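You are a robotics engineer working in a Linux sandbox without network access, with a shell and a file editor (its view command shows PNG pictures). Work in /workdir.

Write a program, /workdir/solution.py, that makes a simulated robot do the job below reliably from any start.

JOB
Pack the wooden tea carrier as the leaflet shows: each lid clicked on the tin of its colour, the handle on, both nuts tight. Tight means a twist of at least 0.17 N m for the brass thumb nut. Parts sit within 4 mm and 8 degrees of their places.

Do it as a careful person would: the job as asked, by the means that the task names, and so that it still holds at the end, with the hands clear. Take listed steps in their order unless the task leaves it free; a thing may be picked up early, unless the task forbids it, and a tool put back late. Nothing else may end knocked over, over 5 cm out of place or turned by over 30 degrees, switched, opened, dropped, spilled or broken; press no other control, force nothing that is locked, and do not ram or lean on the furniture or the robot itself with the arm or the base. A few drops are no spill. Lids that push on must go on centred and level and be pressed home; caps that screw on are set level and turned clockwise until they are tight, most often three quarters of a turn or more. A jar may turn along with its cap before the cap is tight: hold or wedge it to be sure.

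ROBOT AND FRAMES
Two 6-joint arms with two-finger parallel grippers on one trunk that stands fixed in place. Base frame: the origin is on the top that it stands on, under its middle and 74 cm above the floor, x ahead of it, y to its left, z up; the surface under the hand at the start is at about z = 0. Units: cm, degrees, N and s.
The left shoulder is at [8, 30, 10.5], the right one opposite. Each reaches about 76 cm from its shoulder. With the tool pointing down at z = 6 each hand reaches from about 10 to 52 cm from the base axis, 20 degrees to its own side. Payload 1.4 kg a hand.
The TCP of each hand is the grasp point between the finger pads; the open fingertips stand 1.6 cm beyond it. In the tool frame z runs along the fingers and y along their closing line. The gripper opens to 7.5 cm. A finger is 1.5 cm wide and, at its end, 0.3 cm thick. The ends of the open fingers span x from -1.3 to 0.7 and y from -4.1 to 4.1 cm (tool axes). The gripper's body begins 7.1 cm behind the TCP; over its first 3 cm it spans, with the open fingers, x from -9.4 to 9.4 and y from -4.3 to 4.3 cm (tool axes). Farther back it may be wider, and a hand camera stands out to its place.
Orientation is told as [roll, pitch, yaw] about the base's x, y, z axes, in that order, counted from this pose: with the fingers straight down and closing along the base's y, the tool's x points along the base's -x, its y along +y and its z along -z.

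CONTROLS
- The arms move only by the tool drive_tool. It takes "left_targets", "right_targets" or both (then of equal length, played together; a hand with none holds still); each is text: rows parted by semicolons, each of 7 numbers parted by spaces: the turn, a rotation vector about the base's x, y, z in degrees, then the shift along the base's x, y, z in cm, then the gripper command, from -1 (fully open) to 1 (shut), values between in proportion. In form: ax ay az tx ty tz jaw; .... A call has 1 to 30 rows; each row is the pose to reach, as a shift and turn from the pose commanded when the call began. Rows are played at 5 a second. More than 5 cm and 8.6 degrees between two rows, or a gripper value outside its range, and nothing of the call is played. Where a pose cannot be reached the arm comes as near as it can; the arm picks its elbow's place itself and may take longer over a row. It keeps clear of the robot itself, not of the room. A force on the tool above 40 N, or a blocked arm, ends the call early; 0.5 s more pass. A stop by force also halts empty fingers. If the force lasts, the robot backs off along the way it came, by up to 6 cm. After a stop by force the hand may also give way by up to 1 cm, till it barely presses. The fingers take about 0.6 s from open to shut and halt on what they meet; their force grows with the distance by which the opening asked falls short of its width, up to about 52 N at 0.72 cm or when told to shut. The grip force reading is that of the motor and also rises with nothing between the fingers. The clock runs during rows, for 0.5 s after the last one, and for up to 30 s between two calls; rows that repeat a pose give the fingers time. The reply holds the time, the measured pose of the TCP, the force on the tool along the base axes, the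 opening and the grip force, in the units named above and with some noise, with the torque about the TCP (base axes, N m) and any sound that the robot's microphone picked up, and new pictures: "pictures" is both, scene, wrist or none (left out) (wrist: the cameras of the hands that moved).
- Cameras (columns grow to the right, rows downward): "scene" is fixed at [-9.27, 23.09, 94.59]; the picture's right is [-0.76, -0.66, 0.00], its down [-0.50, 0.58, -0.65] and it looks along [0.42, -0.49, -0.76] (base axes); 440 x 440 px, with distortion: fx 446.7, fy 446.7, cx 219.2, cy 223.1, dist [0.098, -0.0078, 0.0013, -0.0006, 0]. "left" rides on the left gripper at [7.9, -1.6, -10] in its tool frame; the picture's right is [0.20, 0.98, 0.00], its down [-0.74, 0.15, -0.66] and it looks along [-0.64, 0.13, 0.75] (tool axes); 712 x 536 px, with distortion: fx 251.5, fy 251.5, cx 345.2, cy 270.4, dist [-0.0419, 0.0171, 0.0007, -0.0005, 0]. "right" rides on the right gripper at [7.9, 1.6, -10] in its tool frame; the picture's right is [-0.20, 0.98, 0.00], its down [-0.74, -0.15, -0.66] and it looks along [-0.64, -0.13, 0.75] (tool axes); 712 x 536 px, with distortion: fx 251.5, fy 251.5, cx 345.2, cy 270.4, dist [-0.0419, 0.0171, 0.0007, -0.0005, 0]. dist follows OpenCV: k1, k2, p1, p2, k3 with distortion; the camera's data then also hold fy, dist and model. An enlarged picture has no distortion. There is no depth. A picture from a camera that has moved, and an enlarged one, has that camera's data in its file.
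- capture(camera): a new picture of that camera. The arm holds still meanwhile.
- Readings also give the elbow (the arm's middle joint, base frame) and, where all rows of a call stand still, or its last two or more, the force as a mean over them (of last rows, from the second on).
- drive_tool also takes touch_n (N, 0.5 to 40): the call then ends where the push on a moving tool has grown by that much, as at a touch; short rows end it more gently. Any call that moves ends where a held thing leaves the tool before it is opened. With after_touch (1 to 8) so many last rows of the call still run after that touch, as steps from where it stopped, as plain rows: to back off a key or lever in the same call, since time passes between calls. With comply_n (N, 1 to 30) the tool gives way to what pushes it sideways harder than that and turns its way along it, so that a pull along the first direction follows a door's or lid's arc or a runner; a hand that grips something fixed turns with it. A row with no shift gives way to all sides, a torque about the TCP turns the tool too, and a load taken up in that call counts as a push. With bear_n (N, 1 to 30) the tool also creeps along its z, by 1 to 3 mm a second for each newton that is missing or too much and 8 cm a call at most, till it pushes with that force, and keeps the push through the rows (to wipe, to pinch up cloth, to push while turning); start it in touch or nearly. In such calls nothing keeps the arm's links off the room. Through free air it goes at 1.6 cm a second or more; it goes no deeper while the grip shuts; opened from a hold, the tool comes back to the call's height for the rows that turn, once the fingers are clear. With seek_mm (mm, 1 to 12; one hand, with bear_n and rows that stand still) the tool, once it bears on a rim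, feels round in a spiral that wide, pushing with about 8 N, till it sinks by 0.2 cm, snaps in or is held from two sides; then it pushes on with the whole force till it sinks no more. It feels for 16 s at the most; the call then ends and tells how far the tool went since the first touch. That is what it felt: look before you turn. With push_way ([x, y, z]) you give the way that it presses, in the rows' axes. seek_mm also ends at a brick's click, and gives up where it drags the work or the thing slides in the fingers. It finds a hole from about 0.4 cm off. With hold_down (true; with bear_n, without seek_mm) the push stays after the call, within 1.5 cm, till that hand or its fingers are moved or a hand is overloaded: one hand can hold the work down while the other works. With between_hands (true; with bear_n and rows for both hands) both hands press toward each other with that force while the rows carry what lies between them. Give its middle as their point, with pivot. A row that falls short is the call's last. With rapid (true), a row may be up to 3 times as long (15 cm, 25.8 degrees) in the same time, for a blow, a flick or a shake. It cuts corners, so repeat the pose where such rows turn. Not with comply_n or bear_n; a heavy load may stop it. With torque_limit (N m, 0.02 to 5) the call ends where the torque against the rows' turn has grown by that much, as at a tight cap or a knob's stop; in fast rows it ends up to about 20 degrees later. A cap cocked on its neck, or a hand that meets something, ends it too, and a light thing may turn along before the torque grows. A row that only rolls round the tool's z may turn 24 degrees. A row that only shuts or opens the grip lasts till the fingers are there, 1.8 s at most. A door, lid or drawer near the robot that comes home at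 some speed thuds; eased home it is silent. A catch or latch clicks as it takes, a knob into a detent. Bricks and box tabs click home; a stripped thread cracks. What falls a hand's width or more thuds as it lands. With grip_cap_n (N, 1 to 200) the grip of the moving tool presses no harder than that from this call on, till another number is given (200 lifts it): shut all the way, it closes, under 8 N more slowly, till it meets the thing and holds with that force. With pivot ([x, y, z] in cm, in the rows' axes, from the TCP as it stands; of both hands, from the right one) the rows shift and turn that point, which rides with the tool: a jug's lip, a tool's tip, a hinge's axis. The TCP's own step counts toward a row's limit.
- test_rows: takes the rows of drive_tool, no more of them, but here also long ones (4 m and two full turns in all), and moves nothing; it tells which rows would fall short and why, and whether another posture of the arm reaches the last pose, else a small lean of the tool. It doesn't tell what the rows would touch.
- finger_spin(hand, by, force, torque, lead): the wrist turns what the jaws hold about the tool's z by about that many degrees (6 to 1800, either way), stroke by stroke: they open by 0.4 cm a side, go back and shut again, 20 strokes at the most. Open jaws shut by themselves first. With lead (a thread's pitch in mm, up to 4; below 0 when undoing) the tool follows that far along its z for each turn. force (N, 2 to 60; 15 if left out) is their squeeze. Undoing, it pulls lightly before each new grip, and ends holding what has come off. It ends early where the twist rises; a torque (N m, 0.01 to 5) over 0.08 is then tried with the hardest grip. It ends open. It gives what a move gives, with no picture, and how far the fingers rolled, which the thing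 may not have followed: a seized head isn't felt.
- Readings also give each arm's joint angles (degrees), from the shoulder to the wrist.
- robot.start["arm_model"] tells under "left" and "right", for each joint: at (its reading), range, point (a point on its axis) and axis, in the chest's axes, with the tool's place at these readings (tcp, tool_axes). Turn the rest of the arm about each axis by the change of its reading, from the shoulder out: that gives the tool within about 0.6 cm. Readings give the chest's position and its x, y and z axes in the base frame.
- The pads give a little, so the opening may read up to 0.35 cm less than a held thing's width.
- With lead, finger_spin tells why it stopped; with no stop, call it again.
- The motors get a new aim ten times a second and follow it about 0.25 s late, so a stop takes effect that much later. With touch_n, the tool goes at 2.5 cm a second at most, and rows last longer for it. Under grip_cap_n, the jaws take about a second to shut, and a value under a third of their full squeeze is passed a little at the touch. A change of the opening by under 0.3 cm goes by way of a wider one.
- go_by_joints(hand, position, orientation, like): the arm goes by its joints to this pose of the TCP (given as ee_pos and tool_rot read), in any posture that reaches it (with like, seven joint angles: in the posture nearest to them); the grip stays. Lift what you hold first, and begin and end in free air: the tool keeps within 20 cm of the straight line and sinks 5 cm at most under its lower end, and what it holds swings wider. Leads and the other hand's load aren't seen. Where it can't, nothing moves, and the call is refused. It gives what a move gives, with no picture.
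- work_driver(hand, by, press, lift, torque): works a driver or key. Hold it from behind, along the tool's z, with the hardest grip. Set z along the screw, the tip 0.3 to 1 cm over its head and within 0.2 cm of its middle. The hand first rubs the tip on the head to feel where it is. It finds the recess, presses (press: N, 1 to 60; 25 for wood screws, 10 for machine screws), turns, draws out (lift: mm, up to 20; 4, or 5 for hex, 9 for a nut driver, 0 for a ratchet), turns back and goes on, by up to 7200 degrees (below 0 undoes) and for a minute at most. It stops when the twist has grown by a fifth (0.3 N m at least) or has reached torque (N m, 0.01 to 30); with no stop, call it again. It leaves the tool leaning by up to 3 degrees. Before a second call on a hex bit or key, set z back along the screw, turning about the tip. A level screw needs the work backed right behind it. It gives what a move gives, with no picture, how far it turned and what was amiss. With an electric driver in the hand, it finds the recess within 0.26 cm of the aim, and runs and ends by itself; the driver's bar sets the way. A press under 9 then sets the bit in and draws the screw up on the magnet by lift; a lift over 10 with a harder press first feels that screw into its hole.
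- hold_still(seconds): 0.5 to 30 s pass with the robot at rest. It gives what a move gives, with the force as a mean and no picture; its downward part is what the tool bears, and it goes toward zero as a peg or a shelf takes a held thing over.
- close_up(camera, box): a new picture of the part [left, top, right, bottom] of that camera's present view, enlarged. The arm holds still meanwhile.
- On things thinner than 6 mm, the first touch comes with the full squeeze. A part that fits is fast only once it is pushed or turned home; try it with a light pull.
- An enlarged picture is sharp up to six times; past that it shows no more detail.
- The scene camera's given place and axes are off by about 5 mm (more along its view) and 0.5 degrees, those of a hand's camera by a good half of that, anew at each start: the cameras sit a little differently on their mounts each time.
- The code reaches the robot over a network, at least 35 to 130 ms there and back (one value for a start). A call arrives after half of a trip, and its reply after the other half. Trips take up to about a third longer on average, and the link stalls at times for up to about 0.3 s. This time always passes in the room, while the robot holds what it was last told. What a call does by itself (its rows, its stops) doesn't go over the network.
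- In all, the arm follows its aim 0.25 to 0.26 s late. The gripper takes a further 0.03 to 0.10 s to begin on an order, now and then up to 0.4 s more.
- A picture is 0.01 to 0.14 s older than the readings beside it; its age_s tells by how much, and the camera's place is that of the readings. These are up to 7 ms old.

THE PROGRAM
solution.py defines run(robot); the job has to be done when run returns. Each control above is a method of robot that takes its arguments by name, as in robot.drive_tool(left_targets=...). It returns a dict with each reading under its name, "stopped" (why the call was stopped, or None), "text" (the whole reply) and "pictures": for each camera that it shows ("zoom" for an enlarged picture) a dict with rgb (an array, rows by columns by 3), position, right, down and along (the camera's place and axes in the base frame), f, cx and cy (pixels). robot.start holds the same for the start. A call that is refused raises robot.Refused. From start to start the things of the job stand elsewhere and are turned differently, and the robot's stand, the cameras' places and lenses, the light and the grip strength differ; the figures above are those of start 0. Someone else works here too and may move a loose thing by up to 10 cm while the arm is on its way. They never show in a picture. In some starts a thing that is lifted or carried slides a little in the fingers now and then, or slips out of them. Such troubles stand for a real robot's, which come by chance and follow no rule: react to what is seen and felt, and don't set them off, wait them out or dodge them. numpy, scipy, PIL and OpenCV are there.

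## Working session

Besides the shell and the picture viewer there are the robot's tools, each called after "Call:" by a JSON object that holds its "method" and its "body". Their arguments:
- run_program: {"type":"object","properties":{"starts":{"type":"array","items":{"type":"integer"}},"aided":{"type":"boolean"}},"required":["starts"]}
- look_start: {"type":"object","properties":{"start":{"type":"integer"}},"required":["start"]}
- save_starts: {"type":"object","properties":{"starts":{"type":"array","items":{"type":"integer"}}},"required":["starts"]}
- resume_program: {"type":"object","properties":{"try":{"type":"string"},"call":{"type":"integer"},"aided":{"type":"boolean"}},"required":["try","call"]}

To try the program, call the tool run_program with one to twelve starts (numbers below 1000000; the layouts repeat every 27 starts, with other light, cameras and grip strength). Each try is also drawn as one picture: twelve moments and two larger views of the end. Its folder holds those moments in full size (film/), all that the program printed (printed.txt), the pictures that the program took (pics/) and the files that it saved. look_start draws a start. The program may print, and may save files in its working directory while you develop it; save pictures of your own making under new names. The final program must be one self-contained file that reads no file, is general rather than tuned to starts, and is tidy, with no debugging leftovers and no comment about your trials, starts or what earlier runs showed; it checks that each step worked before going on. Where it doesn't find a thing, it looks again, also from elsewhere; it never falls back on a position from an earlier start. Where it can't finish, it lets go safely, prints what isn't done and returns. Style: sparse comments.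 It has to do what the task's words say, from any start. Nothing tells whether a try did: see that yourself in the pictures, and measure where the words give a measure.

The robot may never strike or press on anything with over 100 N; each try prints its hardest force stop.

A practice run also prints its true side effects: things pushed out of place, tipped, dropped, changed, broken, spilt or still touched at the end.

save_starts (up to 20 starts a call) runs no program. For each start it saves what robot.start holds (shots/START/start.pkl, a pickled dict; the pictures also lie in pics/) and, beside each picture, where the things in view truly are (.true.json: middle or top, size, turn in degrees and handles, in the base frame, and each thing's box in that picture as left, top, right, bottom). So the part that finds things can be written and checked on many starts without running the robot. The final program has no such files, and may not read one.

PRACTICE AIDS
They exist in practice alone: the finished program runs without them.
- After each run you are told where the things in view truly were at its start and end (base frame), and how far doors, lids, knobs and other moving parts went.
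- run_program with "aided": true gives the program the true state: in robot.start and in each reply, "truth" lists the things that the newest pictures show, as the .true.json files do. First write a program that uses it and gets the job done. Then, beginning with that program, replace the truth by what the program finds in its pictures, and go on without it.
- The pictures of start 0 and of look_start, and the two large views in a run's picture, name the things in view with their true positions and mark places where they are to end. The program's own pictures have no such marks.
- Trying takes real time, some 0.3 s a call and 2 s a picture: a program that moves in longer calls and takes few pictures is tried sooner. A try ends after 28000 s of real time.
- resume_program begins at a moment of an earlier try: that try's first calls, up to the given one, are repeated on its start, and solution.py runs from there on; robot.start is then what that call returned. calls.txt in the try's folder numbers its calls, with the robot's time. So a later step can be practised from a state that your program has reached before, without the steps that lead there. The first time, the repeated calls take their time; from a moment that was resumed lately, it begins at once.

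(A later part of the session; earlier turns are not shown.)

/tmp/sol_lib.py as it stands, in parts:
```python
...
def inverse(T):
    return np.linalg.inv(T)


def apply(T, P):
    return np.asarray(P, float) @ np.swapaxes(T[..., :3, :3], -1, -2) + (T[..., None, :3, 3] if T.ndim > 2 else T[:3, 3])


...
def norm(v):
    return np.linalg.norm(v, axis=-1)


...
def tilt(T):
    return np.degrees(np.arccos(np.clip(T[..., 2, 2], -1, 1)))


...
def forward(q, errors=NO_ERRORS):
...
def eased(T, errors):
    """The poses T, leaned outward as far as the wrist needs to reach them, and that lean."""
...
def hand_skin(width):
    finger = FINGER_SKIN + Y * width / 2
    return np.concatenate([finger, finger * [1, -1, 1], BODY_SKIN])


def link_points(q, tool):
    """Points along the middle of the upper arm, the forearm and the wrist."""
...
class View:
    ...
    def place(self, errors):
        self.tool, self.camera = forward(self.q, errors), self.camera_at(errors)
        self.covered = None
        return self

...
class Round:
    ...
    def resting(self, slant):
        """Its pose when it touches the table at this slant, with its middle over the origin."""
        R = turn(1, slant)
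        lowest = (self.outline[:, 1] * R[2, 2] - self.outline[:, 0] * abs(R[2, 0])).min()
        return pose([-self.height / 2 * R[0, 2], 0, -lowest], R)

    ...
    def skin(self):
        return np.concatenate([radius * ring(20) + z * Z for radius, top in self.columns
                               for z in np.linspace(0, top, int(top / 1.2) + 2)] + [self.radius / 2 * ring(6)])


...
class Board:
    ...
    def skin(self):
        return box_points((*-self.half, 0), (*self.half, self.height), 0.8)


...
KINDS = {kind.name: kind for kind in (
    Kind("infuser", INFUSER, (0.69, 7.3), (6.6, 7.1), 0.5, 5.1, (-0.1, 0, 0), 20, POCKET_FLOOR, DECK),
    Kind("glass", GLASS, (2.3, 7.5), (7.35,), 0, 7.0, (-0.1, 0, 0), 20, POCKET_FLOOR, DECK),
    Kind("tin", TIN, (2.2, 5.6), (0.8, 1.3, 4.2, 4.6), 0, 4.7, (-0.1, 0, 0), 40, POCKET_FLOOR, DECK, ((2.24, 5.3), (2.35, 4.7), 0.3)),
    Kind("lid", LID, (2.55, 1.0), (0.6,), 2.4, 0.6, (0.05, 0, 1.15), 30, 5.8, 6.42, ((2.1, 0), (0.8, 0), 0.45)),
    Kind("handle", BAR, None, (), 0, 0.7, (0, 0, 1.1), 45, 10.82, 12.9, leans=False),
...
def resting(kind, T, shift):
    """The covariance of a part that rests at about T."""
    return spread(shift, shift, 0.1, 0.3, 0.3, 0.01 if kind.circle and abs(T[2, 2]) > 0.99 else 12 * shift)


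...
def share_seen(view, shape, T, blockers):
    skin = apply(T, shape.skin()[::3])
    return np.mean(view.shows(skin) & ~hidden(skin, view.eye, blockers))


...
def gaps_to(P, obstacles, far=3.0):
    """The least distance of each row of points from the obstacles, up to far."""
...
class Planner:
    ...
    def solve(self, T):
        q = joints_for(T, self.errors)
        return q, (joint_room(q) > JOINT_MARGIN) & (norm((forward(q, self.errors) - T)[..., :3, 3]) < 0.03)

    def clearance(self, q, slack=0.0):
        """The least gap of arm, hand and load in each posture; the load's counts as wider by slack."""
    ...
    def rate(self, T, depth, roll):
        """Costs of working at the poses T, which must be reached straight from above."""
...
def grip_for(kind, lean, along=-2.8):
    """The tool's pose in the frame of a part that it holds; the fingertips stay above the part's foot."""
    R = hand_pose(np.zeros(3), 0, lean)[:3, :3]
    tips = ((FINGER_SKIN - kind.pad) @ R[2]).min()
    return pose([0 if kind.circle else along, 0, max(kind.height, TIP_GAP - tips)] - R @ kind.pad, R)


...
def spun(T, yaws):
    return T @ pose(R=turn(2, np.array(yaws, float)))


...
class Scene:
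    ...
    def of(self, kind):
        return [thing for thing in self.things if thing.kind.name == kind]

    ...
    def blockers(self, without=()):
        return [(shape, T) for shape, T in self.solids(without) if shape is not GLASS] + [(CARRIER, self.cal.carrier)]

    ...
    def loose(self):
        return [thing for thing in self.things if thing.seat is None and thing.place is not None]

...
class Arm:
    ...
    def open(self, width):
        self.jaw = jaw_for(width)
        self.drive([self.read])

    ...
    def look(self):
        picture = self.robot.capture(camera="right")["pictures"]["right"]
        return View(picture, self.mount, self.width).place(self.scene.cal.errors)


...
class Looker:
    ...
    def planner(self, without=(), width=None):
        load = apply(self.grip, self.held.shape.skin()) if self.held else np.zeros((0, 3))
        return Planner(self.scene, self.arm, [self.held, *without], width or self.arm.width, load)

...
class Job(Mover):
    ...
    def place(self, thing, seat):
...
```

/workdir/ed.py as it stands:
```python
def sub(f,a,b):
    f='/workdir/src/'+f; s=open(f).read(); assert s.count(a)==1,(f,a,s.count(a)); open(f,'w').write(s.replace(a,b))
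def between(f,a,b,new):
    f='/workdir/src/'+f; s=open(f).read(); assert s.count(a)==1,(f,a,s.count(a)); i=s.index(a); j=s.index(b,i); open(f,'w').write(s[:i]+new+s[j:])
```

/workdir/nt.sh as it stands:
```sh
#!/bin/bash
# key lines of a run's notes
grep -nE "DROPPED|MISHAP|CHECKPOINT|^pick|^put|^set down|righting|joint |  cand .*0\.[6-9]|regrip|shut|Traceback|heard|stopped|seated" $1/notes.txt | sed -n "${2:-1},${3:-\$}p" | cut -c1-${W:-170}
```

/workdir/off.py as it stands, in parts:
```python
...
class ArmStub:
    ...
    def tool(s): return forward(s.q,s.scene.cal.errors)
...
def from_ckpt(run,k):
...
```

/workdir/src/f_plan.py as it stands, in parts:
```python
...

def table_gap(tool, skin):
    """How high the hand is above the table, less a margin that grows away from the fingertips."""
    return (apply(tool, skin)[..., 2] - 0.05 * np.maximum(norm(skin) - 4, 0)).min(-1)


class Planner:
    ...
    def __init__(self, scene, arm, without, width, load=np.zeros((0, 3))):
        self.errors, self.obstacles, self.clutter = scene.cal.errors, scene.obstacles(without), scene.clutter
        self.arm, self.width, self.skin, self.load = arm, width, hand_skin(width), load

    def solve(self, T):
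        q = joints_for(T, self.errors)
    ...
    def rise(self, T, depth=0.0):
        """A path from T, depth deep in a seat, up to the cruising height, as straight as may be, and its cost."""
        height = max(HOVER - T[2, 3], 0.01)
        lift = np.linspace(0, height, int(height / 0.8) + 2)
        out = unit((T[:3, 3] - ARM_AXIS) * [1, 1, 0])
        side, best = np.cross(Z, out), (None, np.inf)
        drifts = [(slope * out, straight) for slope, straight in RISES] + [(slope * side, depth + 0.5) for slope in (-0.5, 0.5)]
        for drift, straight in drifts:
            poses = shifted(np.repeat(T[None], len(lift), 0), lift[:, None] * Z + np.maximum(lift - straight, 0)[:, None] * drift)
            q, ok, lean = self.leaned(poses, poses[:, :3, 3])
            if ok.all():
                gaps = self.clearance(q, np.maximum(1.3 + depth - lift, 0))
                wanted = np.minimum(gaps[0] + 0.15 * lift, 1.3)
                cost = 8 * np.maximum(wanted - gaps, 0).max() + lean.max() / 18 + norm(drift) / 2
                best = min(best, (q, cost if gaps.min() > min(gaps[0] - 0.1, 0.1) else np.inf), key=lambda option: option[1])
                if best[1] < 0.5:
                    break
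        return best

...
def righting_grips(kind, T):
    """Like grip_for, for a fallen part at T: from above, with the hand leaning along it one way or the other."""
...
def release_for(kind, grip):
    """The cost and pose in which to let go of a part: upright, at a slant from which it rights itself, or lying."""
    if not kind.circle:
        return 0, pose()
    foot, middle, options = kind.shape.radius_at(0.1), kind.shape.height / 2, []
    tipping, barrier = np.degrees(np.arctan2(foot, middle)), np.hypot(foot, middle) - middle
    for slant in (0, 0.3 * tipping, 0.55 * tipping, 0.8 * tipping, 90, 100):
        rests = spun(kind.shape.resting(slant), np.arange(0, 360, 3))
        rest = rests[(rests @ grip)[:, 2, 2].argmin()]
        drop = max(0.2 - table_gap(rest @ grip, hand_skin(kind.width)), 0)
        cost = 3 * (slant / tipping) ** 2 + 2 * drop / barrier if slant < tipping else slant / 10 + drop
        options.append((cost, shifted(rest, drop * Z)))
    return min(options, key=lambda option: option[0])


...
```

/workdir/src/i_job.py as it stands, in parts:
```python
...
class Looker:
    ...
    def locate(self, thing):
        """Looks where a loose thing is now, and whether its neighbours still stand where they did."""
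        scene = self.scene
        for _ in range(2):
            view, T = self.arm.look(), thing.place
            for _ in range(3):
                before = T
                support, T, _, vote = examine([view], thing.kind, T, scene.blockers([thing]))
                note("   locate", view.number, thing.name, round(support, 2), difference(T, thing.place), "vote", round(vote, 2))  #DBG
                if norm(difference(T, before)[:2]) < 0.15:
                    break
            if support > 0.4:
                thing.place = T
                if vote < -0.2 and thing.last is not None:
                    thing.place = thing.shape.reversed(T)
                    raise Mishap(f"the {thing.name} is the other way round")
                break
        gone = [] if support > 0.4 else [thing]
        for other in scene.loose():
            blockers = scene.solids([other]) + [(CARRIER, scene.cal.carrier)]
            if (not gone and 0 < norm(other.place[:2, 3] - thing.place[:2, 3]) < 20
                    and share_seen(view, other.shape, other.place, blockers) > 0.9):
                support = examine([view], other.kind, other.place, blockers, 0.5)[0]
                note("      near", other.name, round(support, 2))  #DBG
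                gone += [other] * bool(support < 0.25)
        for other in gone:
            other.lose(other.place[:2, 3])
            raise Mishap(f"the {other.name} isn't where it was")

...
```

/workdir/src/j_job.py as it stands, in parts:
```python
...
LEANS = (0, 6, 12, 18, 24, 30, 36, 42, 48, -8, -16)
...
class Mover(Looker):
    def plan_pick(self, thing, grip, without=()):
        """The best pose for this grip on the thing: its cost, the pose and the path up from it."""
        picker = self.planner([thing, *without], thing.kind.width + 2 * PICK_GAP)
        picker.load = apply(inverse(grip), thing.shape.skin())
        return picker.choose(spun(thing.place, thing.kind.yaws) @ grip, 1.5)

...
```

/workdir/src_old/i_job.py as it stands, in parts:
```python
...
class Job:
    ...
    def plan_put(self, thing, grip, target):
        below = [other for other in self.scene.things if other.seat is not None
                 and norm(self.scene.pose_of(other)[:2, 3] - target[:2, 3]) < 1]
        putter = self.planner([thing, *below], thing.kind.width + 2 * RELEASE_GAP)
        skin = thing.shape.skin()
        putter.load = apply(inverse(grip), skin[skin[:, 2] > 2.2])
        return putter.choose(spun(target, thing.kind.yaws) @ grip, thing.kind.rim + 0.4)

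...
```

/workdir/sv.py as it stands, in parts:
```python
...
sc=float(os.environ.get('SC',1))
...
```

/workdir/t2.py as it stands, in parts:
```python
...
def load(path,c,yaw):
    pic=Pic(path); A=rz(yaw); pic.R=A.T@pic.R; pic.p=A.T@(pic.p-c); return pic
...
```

View /workdir/runs/026_start21/film.png

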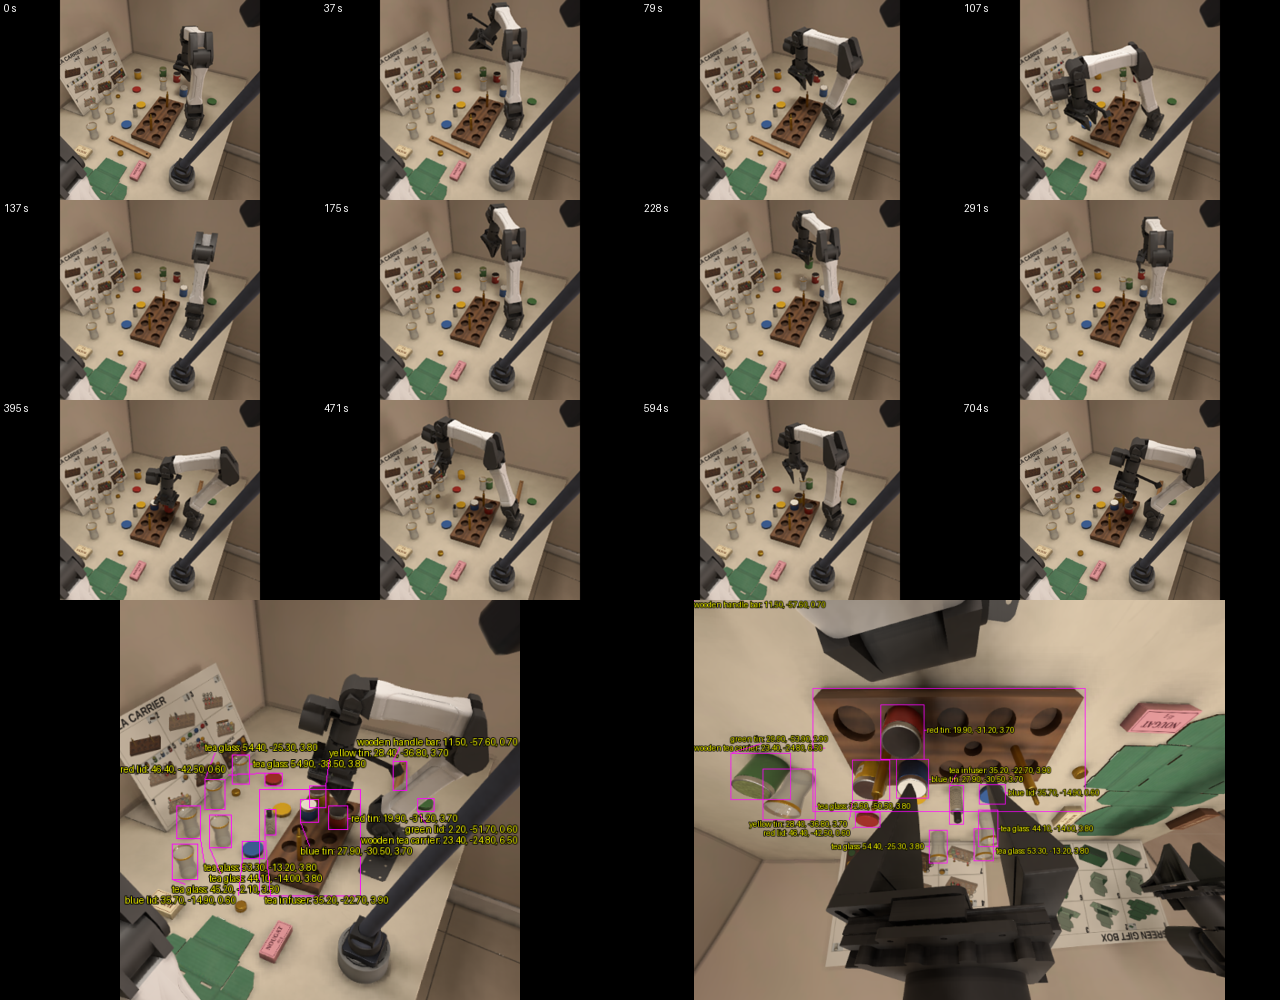

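```bash
cd /workdir && W=150 ./nt.sh runs/026_start2 | tail -n +21 | grep -vE "^[0-9]+:put|TOUCH|shut|heard: thud|MISHAP dropped" | cut -c1-130
```

```text
175:   cand nut [43.25 -7.24  0.  ] 0 0 0.8 yellow
183:pick handle [ 19.78 -10.92] cost 0.31 q [ 51.  -0. 130.  53.  89.  51.] [ 51.  -6. 101.  86.  89.  51.]
190:set down 0 [0. 0. 0.] 49 0.93
199:CHECKPOINT 0 call 50 done 0
201:pick red tin [ 37.24 -70.26] cost 1.1 q [-59.  50.  52.  77.  83. 113.] [-59.  36.  50.  87.  83. 112.]
222:DROPPED red tin [ 35.8  -60.43  21.52]
224:CHECKPOINT 1 call 71 done 0
274:   joint 0.48 [ 27.18 -43.33   3.7 ] 105 vote -0.02
326:   joint 0.51 [ 24.4  -37.18   6.79] 159 vote 0.15
330:   joint 0.48 [ 22.19 -35.06   4.24] 117 vote 0.04
332:   joint 0.48 [ 25.17 -33.85   5.52] 140 vote 0.0
355:   joint 0.79 [ 44.52 -85.11   2.26] 91 vote 0.4
356:   cand tin [ 44.46 -85.11   2.35] 90 113 0.85 red
358:pick green tin [ 25.65 -51.37] cost 0.38 q [-44.  15. 105.  62.  90. -23.] [-44.  11.  82.  86.  90. -23.]
370:DROPPED green tin [ 25.29 -48.71  16.81]
372:CHECKPOINT 2 call 117 done 0
404:   joint 0.73 [ 28.58 -52.5    2.11] 87 vote 1.04
405:   cand tin [ 28.53 -52.54   2.35] 90 -49 0.78 green
407:pick blue tin [ 15.16 -47.46] cost 0.06 q [-62.  -5. 127.  60.  90.  -3.] [-61.  -7. 102.  86.  90.  -2.]
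433:   seated #48 0.58 104 [-0.06  0.06  0.04  0.41 -0.86 -0.  ]
434:CHECKPOINT 3 call 148 done 1
435:   righting [0.   0.   0.27 0.27 0.91 0.91 1.92 2.35 5.22 7.93 9.   9.   9.   9.   9.   9.   9.   9.   9.   7.94 5.9  3.69 1.9
436:   righting [0.   0.   0.27 0.27 0.91 0.91 1.92 2.35 5.22 7.93 9.   9.   9.   9.   9.   9.   9.   9.   9.   7.94 5.9  3.69 1.9
437:pick yellow tin [ 34.02 -51.85] cost 6.4 q [-52.  22. 100.  62.  74.  82.] [-44.  16.  80.  85.  74.  90.]
453:set down 0 [0. 0. 0.] 200 0.98
463:   righting [0.   0.   0.27 0.27 0.91 0.91 1.92 2.35 5.22 7.93 9.   9.   9.   9.   9.   9.   9.   9.   9.   7.94 5.9  3.69 1.9
464:pick green tin [ 28.53 -52.54] cost 5.52 q [-43.  46.  66.  82.  96.   6.] [-43.  26.  62.  86.  96.   6.]
485:set down 22 [-1.06  0.    0.87] 200 0.53
489:   regrip 0.74 77 [-0.07  0.01  0.17  0.13 -3.06 -0.01]
494:   regrip 0.71 75 [-0.03 -0.    0.04  0.12 -0.3  -0.  ]
510:   joint 0.84 [ 17.57 -69.05   0.27] 1 vote 1.92
511:   cand tin [ 17.65 -69.15   0.  ] 0 0 0.87 green
513:pick green tin [ 17.65 -69.15] cost 0.64 q [-73.  42.  63.  76.  90.  -3.] [-73.  27.  60.  87.  90.  -3.]
545:   seated #65 0.68 125 [ 0.07  0.18  0.63 -1.21 -0.75 -0.  ]
548:   seated #66 0.71 102 [-0.03  0.01  0.14 -0.56  0.28 -0.  ]
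549:CHECKPOINT 4 call 220 done 2
550:   righting [0.   0.   0.27 0.27 0.91 0.91 1.92 2.35 5.22 7.93 9.   9.   9.   9.   9.   9.   9.   9.   9.   7.94 5.9  3.69 1.9
551:pick red tin [ 44.46 -85.11] cost 0.37 q [-52.  59.  45.  36.  99.   9.] [-52.  48.  33.  58. 100.   9.]
564:set down 0 [0. 0. 0.] 200 0.78
568:   regrip 0.82 106 [-0.18 -0.03 -0.04  0.16  0.55 -0.02]
573:pick red tin [ 17.74 -68.21] cost 0.59 q [-73.  40.  68.  74.  90.  -1.] [-73.  25.  63.  87.  90.  -0.]
605:   seated #76 0.66 118 [ 0.04 -0.03 -0.09  0.29  0.59  0.  ]
606:CHECKPOINT 5 call 260 done 3
608:pick yellow tin [ 14.44 -50.04] cost 0.06 q [-67.  -0. 122.  60.  90.  -1.] [-66.  -3.  98.  86.  90.  -1.]
620:DROPPED yellow tin [ 17.26 -50.04  16.62]
622:CHECKPOINT 6 call 278 done 3
646:   joint 0.75 [ 16.37 -53.06   2.35] 90 vote 1.44
647:   cand tin [ 16.39 -53.12   2.35] 90 -71 0.88 yellow
648:   righting [0.   0.   0.27 0.27 0.91 0.91 1.92 2.35 5.22 7.93 9.   9.   9.   9.   9.   9.   9.   9.   9.   7.94 5.9  3.69 1.9
649:pick yellow tin [ 16.39 -53.12] cost 1.01 q [-70.  24.  99.  64.  83.  -2.] [-70.  14.  78.  87.  83.  -1.]
668:set down 22 [-1.06  0.    0.87] 200 0.63
672:   regrip 0.71 73 [-0.03  0.03 -0.03 -0.05 -0.7   0.  ]
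676:   regrip 0.67 64 [ 0.03  0.01 -0.01 -0.05 -0.33 -0.  ]
712:   joint 0.72 [ 15.45 -48.28   0.07] 0 vote 1.78
713:   cand tin [ 15.5  -48.36   0.  ] 0 0 0.84 yellow
715:pick yellow tin [ 15.5  -48.36] cost 0.06 q [-62.  -2. 124.  60.  90.  -3.] [-62.  -5. 100.  86.  90.  -2.]
745:   seated #94 0.72 125 [ 0.07  0.1   0.22 -0.79 -1.16  0.  ]
746:CHECKPOINT 7 call 339 done 4
748:pick red lid [ 43.35 -52.9 ] cost 0.46 q [-33.  44.  67.  66.  93.  26.] [-33.  29.  57.  86.  93.  26.]
765:DROPPED red lid [ 38.11 -48.35  17.19]
767:CHECKPOINT 8 call 351 done 4
792:   joint 0.75 [ 37.16 -49.11  -0.06] 5 vote -0.85
793:   cand lid [ 37.13 -49.05   1.19] 180 -108 0.79 red
795:pick green lid [ 10.78 -59.55] cost 0.17 q [-81.  19. 106.  57.  90.   1.] [-81.  13.  79.  86.  90.   1.]
806:DROPPED green lid [ 17.8  -54.64  16.83]
808:CHECKPOINT 9 call 373 done 4
836:   joint 0.87 [ 16.42 -58.18   0.04] 1 vote 1.36
837:   cand lid [ 16.42 -58.21   0.  ] 0 0 0.91 green
838:   righting [ 9.01 10.26 11.4  12.42 13.3  12.05 11.82 11.79 11.   10.09  9.1   8.43  7.66  6.84  9.01 10.26 11.4  12.42 13.3 
839:pick red lid [ 37.13 -49.05] cost 3.53 q [-27.  18. 107.  47. 112.  63.] [-37.  14.  78.  75. 110.  52.]
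843:MISHAP the red lid isn't where it was
844:CHECKPOINT 10 call 383 done 4
869:   joint 0.77 [ 37.19 -49.1   -0.09] 5 vote -0.83
870:   cand lid [ 37.16 -49.05   1.19] 180 -98 0.78 red
872:pick green lid [ 16.42 -58.21] cost 0.2 q [-63.  16. 110.  56.  90. -48.] [-63.  11.  82.  86.  90. -47.]
897:   >> call 412 drive_tool t 942.3 [25.11, -41.95, 7.67] [0.2, -2.1, 5.7] | heard: snap
900:   seated #114 0.66 119 [ 0.01  0.07 -0.07 -0.24  0.17  0.  ]
901:CHECKPOINT 11 call 417 done 5
902:   righting [ 9.01 10.26 11.4  12.42 13.3  12.05 11.82 11.79 11.   10.09  9.1   8.43  7.66  6.84  9.01 10.26 11.4  12.42 13.3 
903:pick red lid [ 37.16 -49.05] cost 3.58 q [-27.  18. 107.  46. 111.  61.] [-37.  14.  79.  74. 109.  50.]
907:MISHAP the red lid isn't where it was
908:CHECKPOINT 12 call 421 done 5
930:   joint 0.76 [ 37.16 -49.13  -0.07] 4 vote -0.73
931:   cand lid [ 37.15 -49.06   1.19] 180 -100 0.76 red
933:pick blue lid [ 50.72 -69.76] cost 0.31 q [-39.  56.  50.  42. 102.  16.] [-39.  45.  36.  65. 102.  16.]
944:set down 0 [0.   0.   0.12] 200 0.01
954:pick blue lid [ 11.32 -57.66] cost 0.11 q [-79.  16. 111.  55.  90.  -1.] [-79.  10.  83.  86.  90.  -1.]
967:DROPPED blue lid [ 19.86 -55.68  18.55]
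969:CHECKPOINT 13 call 464 done 5
995:   joint 0.89 [ 17.75 -57.83   0.04] 1 vote 1.35
996:   cand lid [ 17.74 -57.89   0.  ] 0 0 0.92 blue
998:pick yellow lid [ 60.29 -55.57] cost 0.39 q [-28.  59.  44.  46.  74. -25.] [-28.  45.  38.  64.  73. -25.]
1010:set down 0 [0. 0. 0.] 200 0.08
1020:pick yellow lid [  7.99 -52.04] cost 0.06 q [-85.   3. 125.  53.  90.  -0.] [-84.  -2.  97.  86.  90.  -0.]
1035:DROPPED yellow lid [ 17.51 -52.37  16.79]
1037:CHECKPOINT 14 call 509 done 5
1057:   joint 0.78 [ 14.78 -52.64   0.08] 0 vote 1.03
1058:   cand lid [ 14.79 -52.68   0.  ] 0 0 0.85 yellow
1060:pick blue lid [ 17.74 -57.89] cost 0.36 q [-63.  18. 107.  56.  90. -33.] [-62.  13.  79.  87.  90. -33.]
1085:   >> call 536 drive_tool t 1207.4 [33.15, -36.64, 7.67] [-0.7, -0.3, 5.1] | heard: snap
1088:   seated #142 0.75 125 [-0.03  0.03 -0.02 -0.62  0.41 -0.  ]
1089:CHECKPOINT 15 call 541 done 6
1091:pick yellow lid [ 14.79 -52.68] cost 0.06 q [-69.   8. 120.  54.  90.   1.] [-69.   3.  92.  86.  90.   1.]
1114:   >> call 565 drive_tool t 1248.3 [33.36, -42.46, 7.8] [2.1, -1.2, 5.7] | heard: snap
1117:   seated #147 0.7 120 [ 0.04  0.06 -0.02 -0.01 -0.64  0.  ]
1118:CHECKPOINT 16 call 570 done 7
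1119:   righting [ 9.01 10.26 11.4  12.42 13.3  12.05 11.82 11.79 11.   10.09  9.1   8.43  7.66  6.84  9.01 10.26 11.4  12.42 13.3
1120:pick red lid [ 37.15 -49.06] cost 7.13 q [ -45.   30.   94.   69.   49. -108.] [ -44.   16.   79.   86.   49. -107.]
1139:set down 62 [-0.52  0.    8.3 ] 200 0.21
1143:   regrip 0.77 104 [ 0.01 -0.06  0.1  -0.34 -0.02  0.02]
1147:   regrip 0.79 112 [ 0.03  0.   -0.04 -0.12 -0.07  0.  ]
1148:   >> call 585 drive_tool t 1321.5 [15.3, -55.51, 9.72] [-0.2, -0.1, 1.4] | the right forearm leant on something, up to 19 N 
1149:   >> call 586 drive_tool t 1322.8 [15.3, -55.52, 9.72] [0.1, -0.5, 1.7] | the right forearm leant on something, up to 16 N /
1172:   joint 0.88 [ 13.32 -55.57   0.01] 1 vote 1.42
1173:   cand lid [ 13.31 -55.6    0.  ] 0 0 0.94 red
1175:pick red lid [ 13.31 -55.6 ] cost 0.06 q [-74.  13. 115.  54.  90.  -0.] [-74.   8.  86.  87.  90.   0.]
1201:   >> call 625 drive_tool t 1387.5 [24.94, -36.34, 7.59] [1.2, -1.5, 1.0] | heard: snap
1204:   seated #159 0.75 122 [-0.12  0.03 -0.04 -0.46  0.18  0.  ]
1205:CHECKPOINT 17 call 630 done 8
1207:pick handle [ 32.19 -60.18] cost 0.47 q [-47.  34.  85.  64.  90. -45.] [-47.  26.  62.  87.  90. -45.]
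1233:   seated #165 0.9 84 [ 0.03  0.01 -0.13  0.21 -0.01 -0.31]
1234:CHECKPOINT 18 call 652 done 9
1236:pick nut [43.25 -7.24] cost 0.73 q [31. 52. 53. 77. 89.  0.] [31. 20. 71. 86. 89. -0.]
1248:DROPPED nut [ 34.96 -14.05  18.68]
1250:CHECKPOINT 19 call 664 done 9
1269:   joint 0.93 [ 37.62 -10.92   1.09] 179 vote -1.46
1270:   cand nut [ 37.51 -10.97   0.  ] 0 112 0.94 yellow
1272:pick nut [ 50.96 -57.16] cost 0.42 q [-31.  55.  47.  62.  89.  -2.] [-31.  42.  37.  81.  90.  -2.]
1285:set down 0 [0.   0.   0.02] 200 0.0
1295:pick nut [ 19.61 -54.54] cost 0.11 q [-61.  16. 111.  55.  90.  -1.] [-60.  10.  84.  86.  90.  -1.]
1308:DROPPED nut [ 23.24 -52.64  17.77]
1310:CHECKPOINT 20 call 702 done 9
1321:   joint 0.86 [ 20.49 -53.9    1.11] 177 vote -1.27
1322:   cand nut [ 20.44 -53.83   0.  ] 0 -68 0.91 yellow
1324:pick nut [ 37.51 -10.97] cost 0.45 q [ 37.  30.  91.  61.  89. -54.] [ 36.  23.  67.  86.  89. -54.]
1390:   >> call 809 drive_tool t 1843.4 [29.48, -21.37, 14.4] [-0.1, 0.0, 0.6] | stopped in row 4 (right hand): the torque grew by
1414:   seated #194 0.6 54 [ 0.02  0.02 -0.02  0.47  0.24  0.  ]
1415:CHECKPOINT 21 call 833 done 10
1417:pick nut [ 20.44 -53.83] cost 0.11 q [-59.  15. 111.  55.  90.   1.] [-59.  10.  84.  86.  90.   1.]
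1487:   >> call 942 drive_tool t 2156.7 [29.18, -39.3, 14.45] [-1.3, 1.7, 0.1] | stopped in row 5 (right hand): the torque grew by
1496:   seated #209 0.74 69 [ 0.04  0.   -0.08  0.49  0.01  0.  ]
1497:CHECKPOINT 22 call 951 done 11
```

```bash
cd /workdir && python3 - <<'E'
from ed import *
sub('j_job.py','''        picker.load = apply(inverse(grip), thing.shape.skin())
        return picker''','''        skin = thing.shape.skin()
        picker.load = apply(inverse(grip), skin[gaps_to(apply(thing.place, skin)[:, None], picker.obstacles) > 0.4])
        return picker''')
E
cat > t39.py <<'E'
from off import *
job=from_ckpt('runs/026_start21',10); sc=job.scene
th=[t for t in sc.of('tin') if t.colour=='green'][0]
for lean in LEANS:
    t=time.time(); c,T,p=job.plan_pick(th,grip_for(th.kind,lean)); print(lean,round(c,2),None if p is None else (forward(p[-1],sc.cal.errors)-T)[:3,3],round(time.time()-t,1))
E
python3 t39.py
```

```text
0 inf None 2.9
6 inf None 2.3
12 inf None 2.8
18 inf None 2.1
24 inf None 2.7
30 inf None 2.5
36 inf None 2.4
42 inf None 1.6
48 inf None 1.8
-8 inf None 1.8
-16 inf None 1.7
```

```bash
cd /workdir && sed -n '839,843p;903,907p;1120,1152p' runs/026_start2/notes.txt | cut -c1-260; cat > t39.py <<'E'
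from off import *
job=from_ckpt('runs/026_start21',10); sc=job.scene
th=[t for t in sc.of('tin') if t.colour=='green'][0]
print([(t.name,t.place[:2,3].round(1)) for t in sc.loose() if norm(t.place[:2,3]-th.place[:2,3])<12])
grip=grip_for(th.kind,0)
pk=job.planner([th],th.kind.width+1.5)
T=spun(th.place,th.kind.yaws)@grip
q,ok=pk.solve(eased(T,pk.errors)[0]); print(ok*1); print(pk.clearance(q,np.inf).round(1)); print(pk.rate(T,1.5,113).round(1))
E
python3 t39.py
```

```text
pick red lid [ 37.13 -49.05] cost 3.53 q [-27.  18. 107.  47. 112.  63.] [-37.  14.  78.  75. 110.  52.]
   cross gap 3.0
   locate #105 red lid 0.0 [0. 0. 0. 0. 0. 0.] vote 0.0
   locate #106 red lid 0.0 [0. 0. 0. 0. 0. 0.] vote 0.0
MISHAP the red lid isn't where it was
pick red lid [ 37.16 -49.05] cost 3.58 q [-27.  18. 107.  46. 111.  61.] [-37.  14.  79.  74. 109.  50.]
   cross gap 3.0
   locate #115 red lid 0.0 [0. 0. 0. 0. 0. 0.] vote 0.0
   locate #116 red lid 0.0 [0. 0. 0. 0. 0. 0.] vote 0.0
MISHAP the red lid isn't where it was
pick red lid [ 37.15 -49.06] cost 7.13 q [ -45.   30.   94.   69.   49. -108.] [ -44.   16.   79.   86.   49. -107.]
   cross gap 3.0
         end #148 1 2.53
   locate #148 red lid 0.99 [-0.11 -0.18  0.    0.    0.   -0.  ] vote 0.58
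         end #148 1 2.54
   locate #148 red lid 0.99 [-0.11 -0.19  0.    0.    0.   -0.  ] vote 0.58
      near glass 0.73
      near glass 0.69
         end #148 -1 0.15
      near nut 0.76
         end #149 1 0.99
   locate #149 red lid 0.83 [ 0.02  0.29  0.    0.   -0.   -0.  ] vote 0.34
         end #149 1 0.99
   locate #149 red lid 0.81 [ 0.03  0.3   0.    0.    0.   -0.  ] vote 0.32
      near glass 0.79
      near nut 0.86
      settle [-0.01  0.02 -0.25] 0.3
      settle [-0.05  0.02 -0.07] 0.3
   shut 5.07 27.5 [-0.02 -0.1   0.    0.04  0.12 -0.11]
set down 62 [-0.52  0.    8.3 ] 200 0.21
put red lid cost 0.1 q [-108.   26.  129.   66.   18.   50.] [-108.   13.  123.   84.   18.   50.]
   cross gap 2.0
   grip #150 0.74 99 [ 0.04 -0.05  0.07 -0.34  0.27  0.  ]
   regrip 0.77 104 [ 0.01 -0.06  0.1  -0.34 -0.02  0.02]
   carrier #150 0.87 592 [-0.07 -0.04 -0.03  0.31  0.2  -0.28] [0.07 0.08 0.06 0.12 0.16 0.17]
put red lid cost 0.09 q [-108.   26.  128.   67.   18.   49.] [-108.   14.  123.   85.   18.   50.]
   grip #151 0.73 101 [ 0.01 -0.01  0.01 -0.1   0.01  0.  ]
   regrip 0.79 112 [ 0.03  0.   -0.04 -0.12 -0.07  0.  ]
   >> call 585 drive_tool t 1321.5 [15.3, -55.51, 9.72] [-0.2, -0.1, 1.4] | the right forearm leant on something, up to 19 N / stopped in row 7 (right hand): TOUCH
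   >> call 586 drive_tool t 1322.8 [15.3, -55.52, 9.72] [0.1, -0.5, 1.7] | the right forearm leant on something, up to 16 N / stopped in row 3 (right hand): TOUCH
   >> call 587 drive_tool t 1323.9 [15.35, -55.52, 9.6] [1.9, 0.8, 8.1] | the right forearm leant on something, up to 18 N
   >> call 588 drive_tool t 1325.6 [15.32, -55.56, 9.71] [1.7, 0.7, 1.9] | the right forearm leant on something, up to 18 N
   cross gap 2.0
[('green tin', array([ 29.7, -53.8])), ('glass', array([ 32.1, -50.4]))]
[0 0 0 0 0 0 0 0 0 0 1 1 1 1 1 1 1 1 1 1 1 1 1 1 1 1 1 1 1 1 1 1 1 1 1 1 1 1 1 1 1 1 1 0 0 0 0 0]
[-2.1 -2.2 -2.  -2.  -2.1 -2.1 -1.8 -1.3 -0.8 -0.4  0.   0.4  0.8  1.3  1.7  2.   2.   1.6  1.2  0.8  0.4 -0.  -0.4 -0.9 -1.3 -1.8 -2.1 -2.1 -2.  -2.  -2.2 -2.1 -2.1
 -2.1 -1.7 -1.5 -0.9 -0.6 -0.   0.5  0.5 -0.1 -0.6 -1.  -1.5 -1.7 -2.1 -2.1]
[inf inf inf inf inf inf inf inf inf inf inf 3.2 1.1 0.7 0.5 0.4 0.4 0.4 0.5 0.9 3.  inf inf inf inf inf inf inf inf inf inf inf inf inf inf inf inf inf inf 2.5 2.8 inf
 inf inf inf inf inf inf]
```

```bash
cd /workdir && cat > t40.py <<'E'
from off import *
L=pickle.load(open('runs/026_start2/log.pkl','rb'))
job=from_ckpt('runs/026_start2',16); sc=job.scene
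for c in (583,584,585,586,587,588,589):
    e=L[c]; print(c,e['name'],e.get('right_joint angles'),e.get('right_elbow'),e.get('right_ee_pos'),e.get('right_tool_rot'),[l for l in e['text'].split('\n') if 'lean' in l])
q=np.array([[-108,26,128,67,18,49.]]); tool=forward(q,sc.cal.errors)
print(link_points(q,tool)[0,9:].round(1)); print(tool[0]); print(apply(tool,hand_skin(5))[0].min(0))
job=from_ckpt('runs/026_start21',10); sc=job.scene
th=[t for t in sc.of('tin') if t.colour=='green'][0]
grip=grip_for(th.kind,0)
pk=job.planner([th],th.kind.width+1.5); skin=th.shape.skin()
g=gaps_to(apply(th.place, skin)[:, None], pk.obstacles); print(g.round(1))
E
python3 t40.py; ls runs/026_start2/film; cat sv.py
```

```text
583 capture None None None None []
584 drive_tool [-108.3, 23.8, 0.0, 127.9, 69.3, 18.2, 49.8] [1.76, -42.1, 34.45] [15.34, -55.46, 10.69] [-9.3, 76.2, 164.4] []
585 drive_tool [-108.2, 26.5, 0.0, 127.4, 68.5, 18.3, 47.9] [1.91, -43.4, 34.01] [15.3, -55.51, 9.72] [-8.1, 76.4, 166.1] ['the right forearm leant on something, up to 19 N']
586 drive_tool [-108.2, 26.6, 0.0, 127.4, 68.6, 18.3, 47.9] [1.91, -43.4, 34.01] [15.3, -55.52, 9.72] [-8.3, 76.5, 165.9] ['the right forearm leant on something, up to 16 N']
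587 drive_tool [-108.1, 26.8, 0.0, 127.5, 68.5, 18.4, 48.2] [1.59, -43.41, 33.97] [15.35, -55.52, 9.6] [-10.2, 76.4, 164.1] ['the right forearm leant on something, up to 18 N']
588 drive_tool [-108.2, 26.6, 0.0, 127.3, 68.7, 18.3, 48.2] [1.95, -42.95, 33.86] [15.32, -55.56, 9.71] [-10.0, 76.4, 164.2] ['the right forearm leant on something, up to 18 N']
589 drive_tool [-107.9, 15.0, 0.0, 123.1, 82.9, 18.4, 49.8] [3.3, -38.39, 35.87] [15.48, -55.45, 16.53] [-9.0, 76.0, 165.2] []
[[  1.8 -42.9  34.2]
 [  1.3 -44.4  32.3]
 [  0.8 -46.   30.4]
 [  0.3 -47.5  28.4]
 [ -0.2 -49.   26.5]
 [ -0.7 -50.6  24.5]
 [ -1.2 -52.1  22.6]
 [ -1.7 -53.6  20.7]
 [ -2.2 -55.2  18.7]
 [ -2.7 -56.7  16.8]
 [ -3.2 -58.3  14.8]
 [ -2.7 -56.8  12.7]
 [ -2.2 -55.3  10.6]
 [ -1.7 -53.9   8.5]
 [  0.5 -54.1   8. ]
 [  2.7 -54.3   7.4]]
[[  0.237  -0.105   0.966  15.368]
 [ -0.043  -0.994  -0.097 -55.676]
 [  0.971  -0.019  -0.24    8.786]
 [  0.      0.      0.      1.   ]]
[  3.612 -60.787   0.757]
[ 1.8  2.5  3.   3.   3.   3.   3.   3.   3.   3.   3.   2.4  1.7  1.   0.3  0.   0.   0.   0.3  1.1  1.8  2.5  3.   3.   3.   3.   3.   3.   3.   3.   3.   2.4  1.7
  1.   0.3 -0.3 -0.5 -0.3  0.3  1.1  1.8  2.5  3.   3.   3.   3.   3.   3.   3.   3.   3.   2.4  1.7  1.   0.3 -0.3 -0.5 -0.3  0.3  1.1  1.8  2.5  3.   3.   3.   3.
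  3.   3.   3.   3.   3.   2.4  1.7  1.   0.3 -0.3 -0.5 -0.3  0.3  1.1  1.8  2.5  3.   3.   3.   3.   3.   3.   3.   3.   3.   2.4  1.7  1.   0.3 -0.3 -0.5 -0.3  0.3
  1.1  1.8  2.5  3.   3.   3.   3.   3.   3.   3.   3.   3.   2.4  1.7  1.   0.3 -0.3 -0.5 -0.3  0.3  1.1  2.   2.9  2.8  1.9  0.8  0.9]
00_0s.png
01_51s.png
02_127s.png
03_216s.png
04_349s.png
05_518s.png
06_798s.png
07_1097s.png
08_1358s.png
09_1588s.png
10_1958s.png
11_2173s.png
from dev import *
run=sys.argv[1]; L,V=load_run(run)
sc=float(os.environ.get('SC',1))
mont([canvas(V[int(i)],sc) for i in sys.argv[2:]],'v/a.png',int(os.environ.get('N',2)),1)
```

```bash
cd /workdir && cat > t39.py <<'E'
from off import *
job=from_ckpt('runs/026_start21',10); sc=job.scene
th=[t for t in sc.of('tin') if t.colour=='green'][0]
grip=grip_for(th.kind,0)
pk=job.planner([th],th.kind.width+1.5); skin=th.shape.skin()
pk.load=apply(inverse(grip), skin[gaps_to(apply(th.place, skin)[:, None], pk.obstacles) > 0.4])
T=spun(th.place,th.kind.yaws)@grip
print(gaps_to(apply(T[15],pk.load)[None],pk.obstacles))
E
python3 t39.py
```

```text
[-0.522]
```

```bash
cd /workdir && python3 - <<'E'
from ed import *
sub('j_job.py','''        skin = thing.shape.skin()
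        picker.load = apply(inverse(grip), skin[gaps_to(apply(thing.place, skin)[:, None], picker.obstacles) > 0.4])
''','''        picker.load = apply(inverse(grip), thing.shape.skin())
        picker.graze = 1 - gaps_to(apply(thing.place, thing.shape.skin())[None], picker.obstacles, 1.0)[0]
''')
sub('f_plan.py','''        self.arm, self.width, self.skin, self.load = arm, width, hand_skin(width), load
''','''        self.arm, self.width, self.skin, self.load = arm, width, hand_skin(width), load
        self.graze = 0.0  # slack for a load that starts out against a neighbour
''')
sub('f_plan.py',"np.maximum(1.3 + depth - lift, 0))","np.maximum(1.3 + depth - lift, self.graze))")
sub('f_plan.py','''def table_gap(tool, skin):''','''def table_gap(tool, skin, flare=0.05):''')
sub('f_plan.py',"- 0.05 * np.maximum(norm(skin) - 4, 0))","- flare * np.maximum(norm(skin) - 4, 0))")
sub('f_plan.py',"table_gap(rest @ grip, hand_skin(kind.width)), 0)","table_gap(rest @ grip, hand_skin(kind.width), 0.2), 0)")
sub('i_job.py','''        for _ in range(2):
            view, T = self.arm.look(), thing.place
''','''        for _ in range(2):
            view, T = self.arm.look(), thing.place
            if share_seen(view, thing.shape, T, scene.blockers([thing])) <= 0.4:
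                return
''')
E
cat > t39.py <<'E'
from off import *
job=from_ckpt('runs/026_start21',10); sc=job.scene
th=[t for t in sc.of('tin') if t.colour=='green'][0]
for lean in LEANS[:4]:
    t=time.time(); c,T,p=job.plan_pick(th,grip_for(th.kind,lean)); print(lean,round(c,2),None if p is None else (forward(p[-1],sc.cal.errors)-T)[:3,3],round(time.time()-t,1))
for name in ('tin','lid','nut','glass','infuser'):
  kind=KINDS[name]
  for slant in (kind.shape.lying,180):
    T=kind.shape.resting(slant)
    o=[(release_for(kind,g)) for g in righting_grips(kind,T)]
    o=sorted(o,key=lambda x:x[0])[:8:2]
    print(name,slant,[(round(c,1),round(tilt(r)),round(apply(r,kind.shape.skin())[:,2].min(),1)) for c,r in o])
E
python3 t39.py
```

```text
0 2.57 [ 0.  -0.  11.8] 2.2
6 2.08 [-3.47  -3.467 11.81 ] 2.1
12 1.71 [-3.474 -3.47  11.821] 1.5
18 2.04 [-3.477 -3.474 11.831] 0.9
tin 90 [(np.float64(0.0), 0, np.float64(0.0)), (np.float64(0.3), 12, np.float64(0.0)), (np.float64(0.3), 12, np.float64(0.0)), (np.float64(0.9), 22, np.float64(0.0))]
tin 180 [(np.float64(9.9), 90, np.float64(0.9)), (10.0, 100, np.float64(-0.1)), (10.0, 100, np.float64(-0.1)), (np.float64(10.6), 100, np.float64(0.5))]
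lid 90 [(np.float64(0.3), 23, np.float64(0.0)), (np.float64(0.3), 23, np.float64(0.0)), (np.float64(0.3), 23, np.float64(0.0)), (np.float64(0.3), 23, np.float64(0.0))]
lid 180 [(np.float64(8.0), 62, np.float64(6.3)), (np.float64(8.8), 62, np.float64(7.2)), (np.float64(9.6), 62, np.float64(8.0)), (np.float64(10.3), 100, np.float64(0.3))]
nut 90 [(np.float64(0.3), 19, np.float64(0.0)), (np.float64(0.3), 19, np.float64(0.0)), (np.float64(0.9), 34, np.float64(0.0)), (np.float64(0.9), 34, np.float64(0.0))]
nut 180 [(np.float64(10.1), 100, np.float64(0.1)), (np.float64(10.2), 100, np.float64(0.2)), (np.float64(11.3), 100, np.float64(1.3)), (np.float64(11.7), 100, np.float64(1.6))]
glass 86 [(np.float64(0.0), 0, np.float64(0.0)), (np.float64(0.0), 0, np.float64(0.0)), (np.float64(0.0), 0, np.float64(0.0)), (np.float64(0.0), 0, np.float64(0.0))]
glass 180 [(np.float64(9.9), 90, np.float64(0.9)), (10.0, 100, np.float64(0.0)), (10.0, 100, np.float64(0.0)), (np.float64(10.1), 100, np.float64(0.1))]
infuser 90 [(np.float64(0.0), 0, np.float64(0.0)), (np.float64(0.0), 0, np.float64(0.0)), (np.float64(0.3), 5, np.float64(0.0)), (np.float64(0.9), 10, np.float64(0.0))]
infuser 180 [(10.0, 100, np.float64(-0.0)), (10.0, 100, np.float64(-0.0)), (10.0, 100, np.float64(-0.0)), (np.float64(11.0), 100, np.float64(1.0))]
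```

```bash
cd /workdir && python3 build.py
```

```text
(no output)
```

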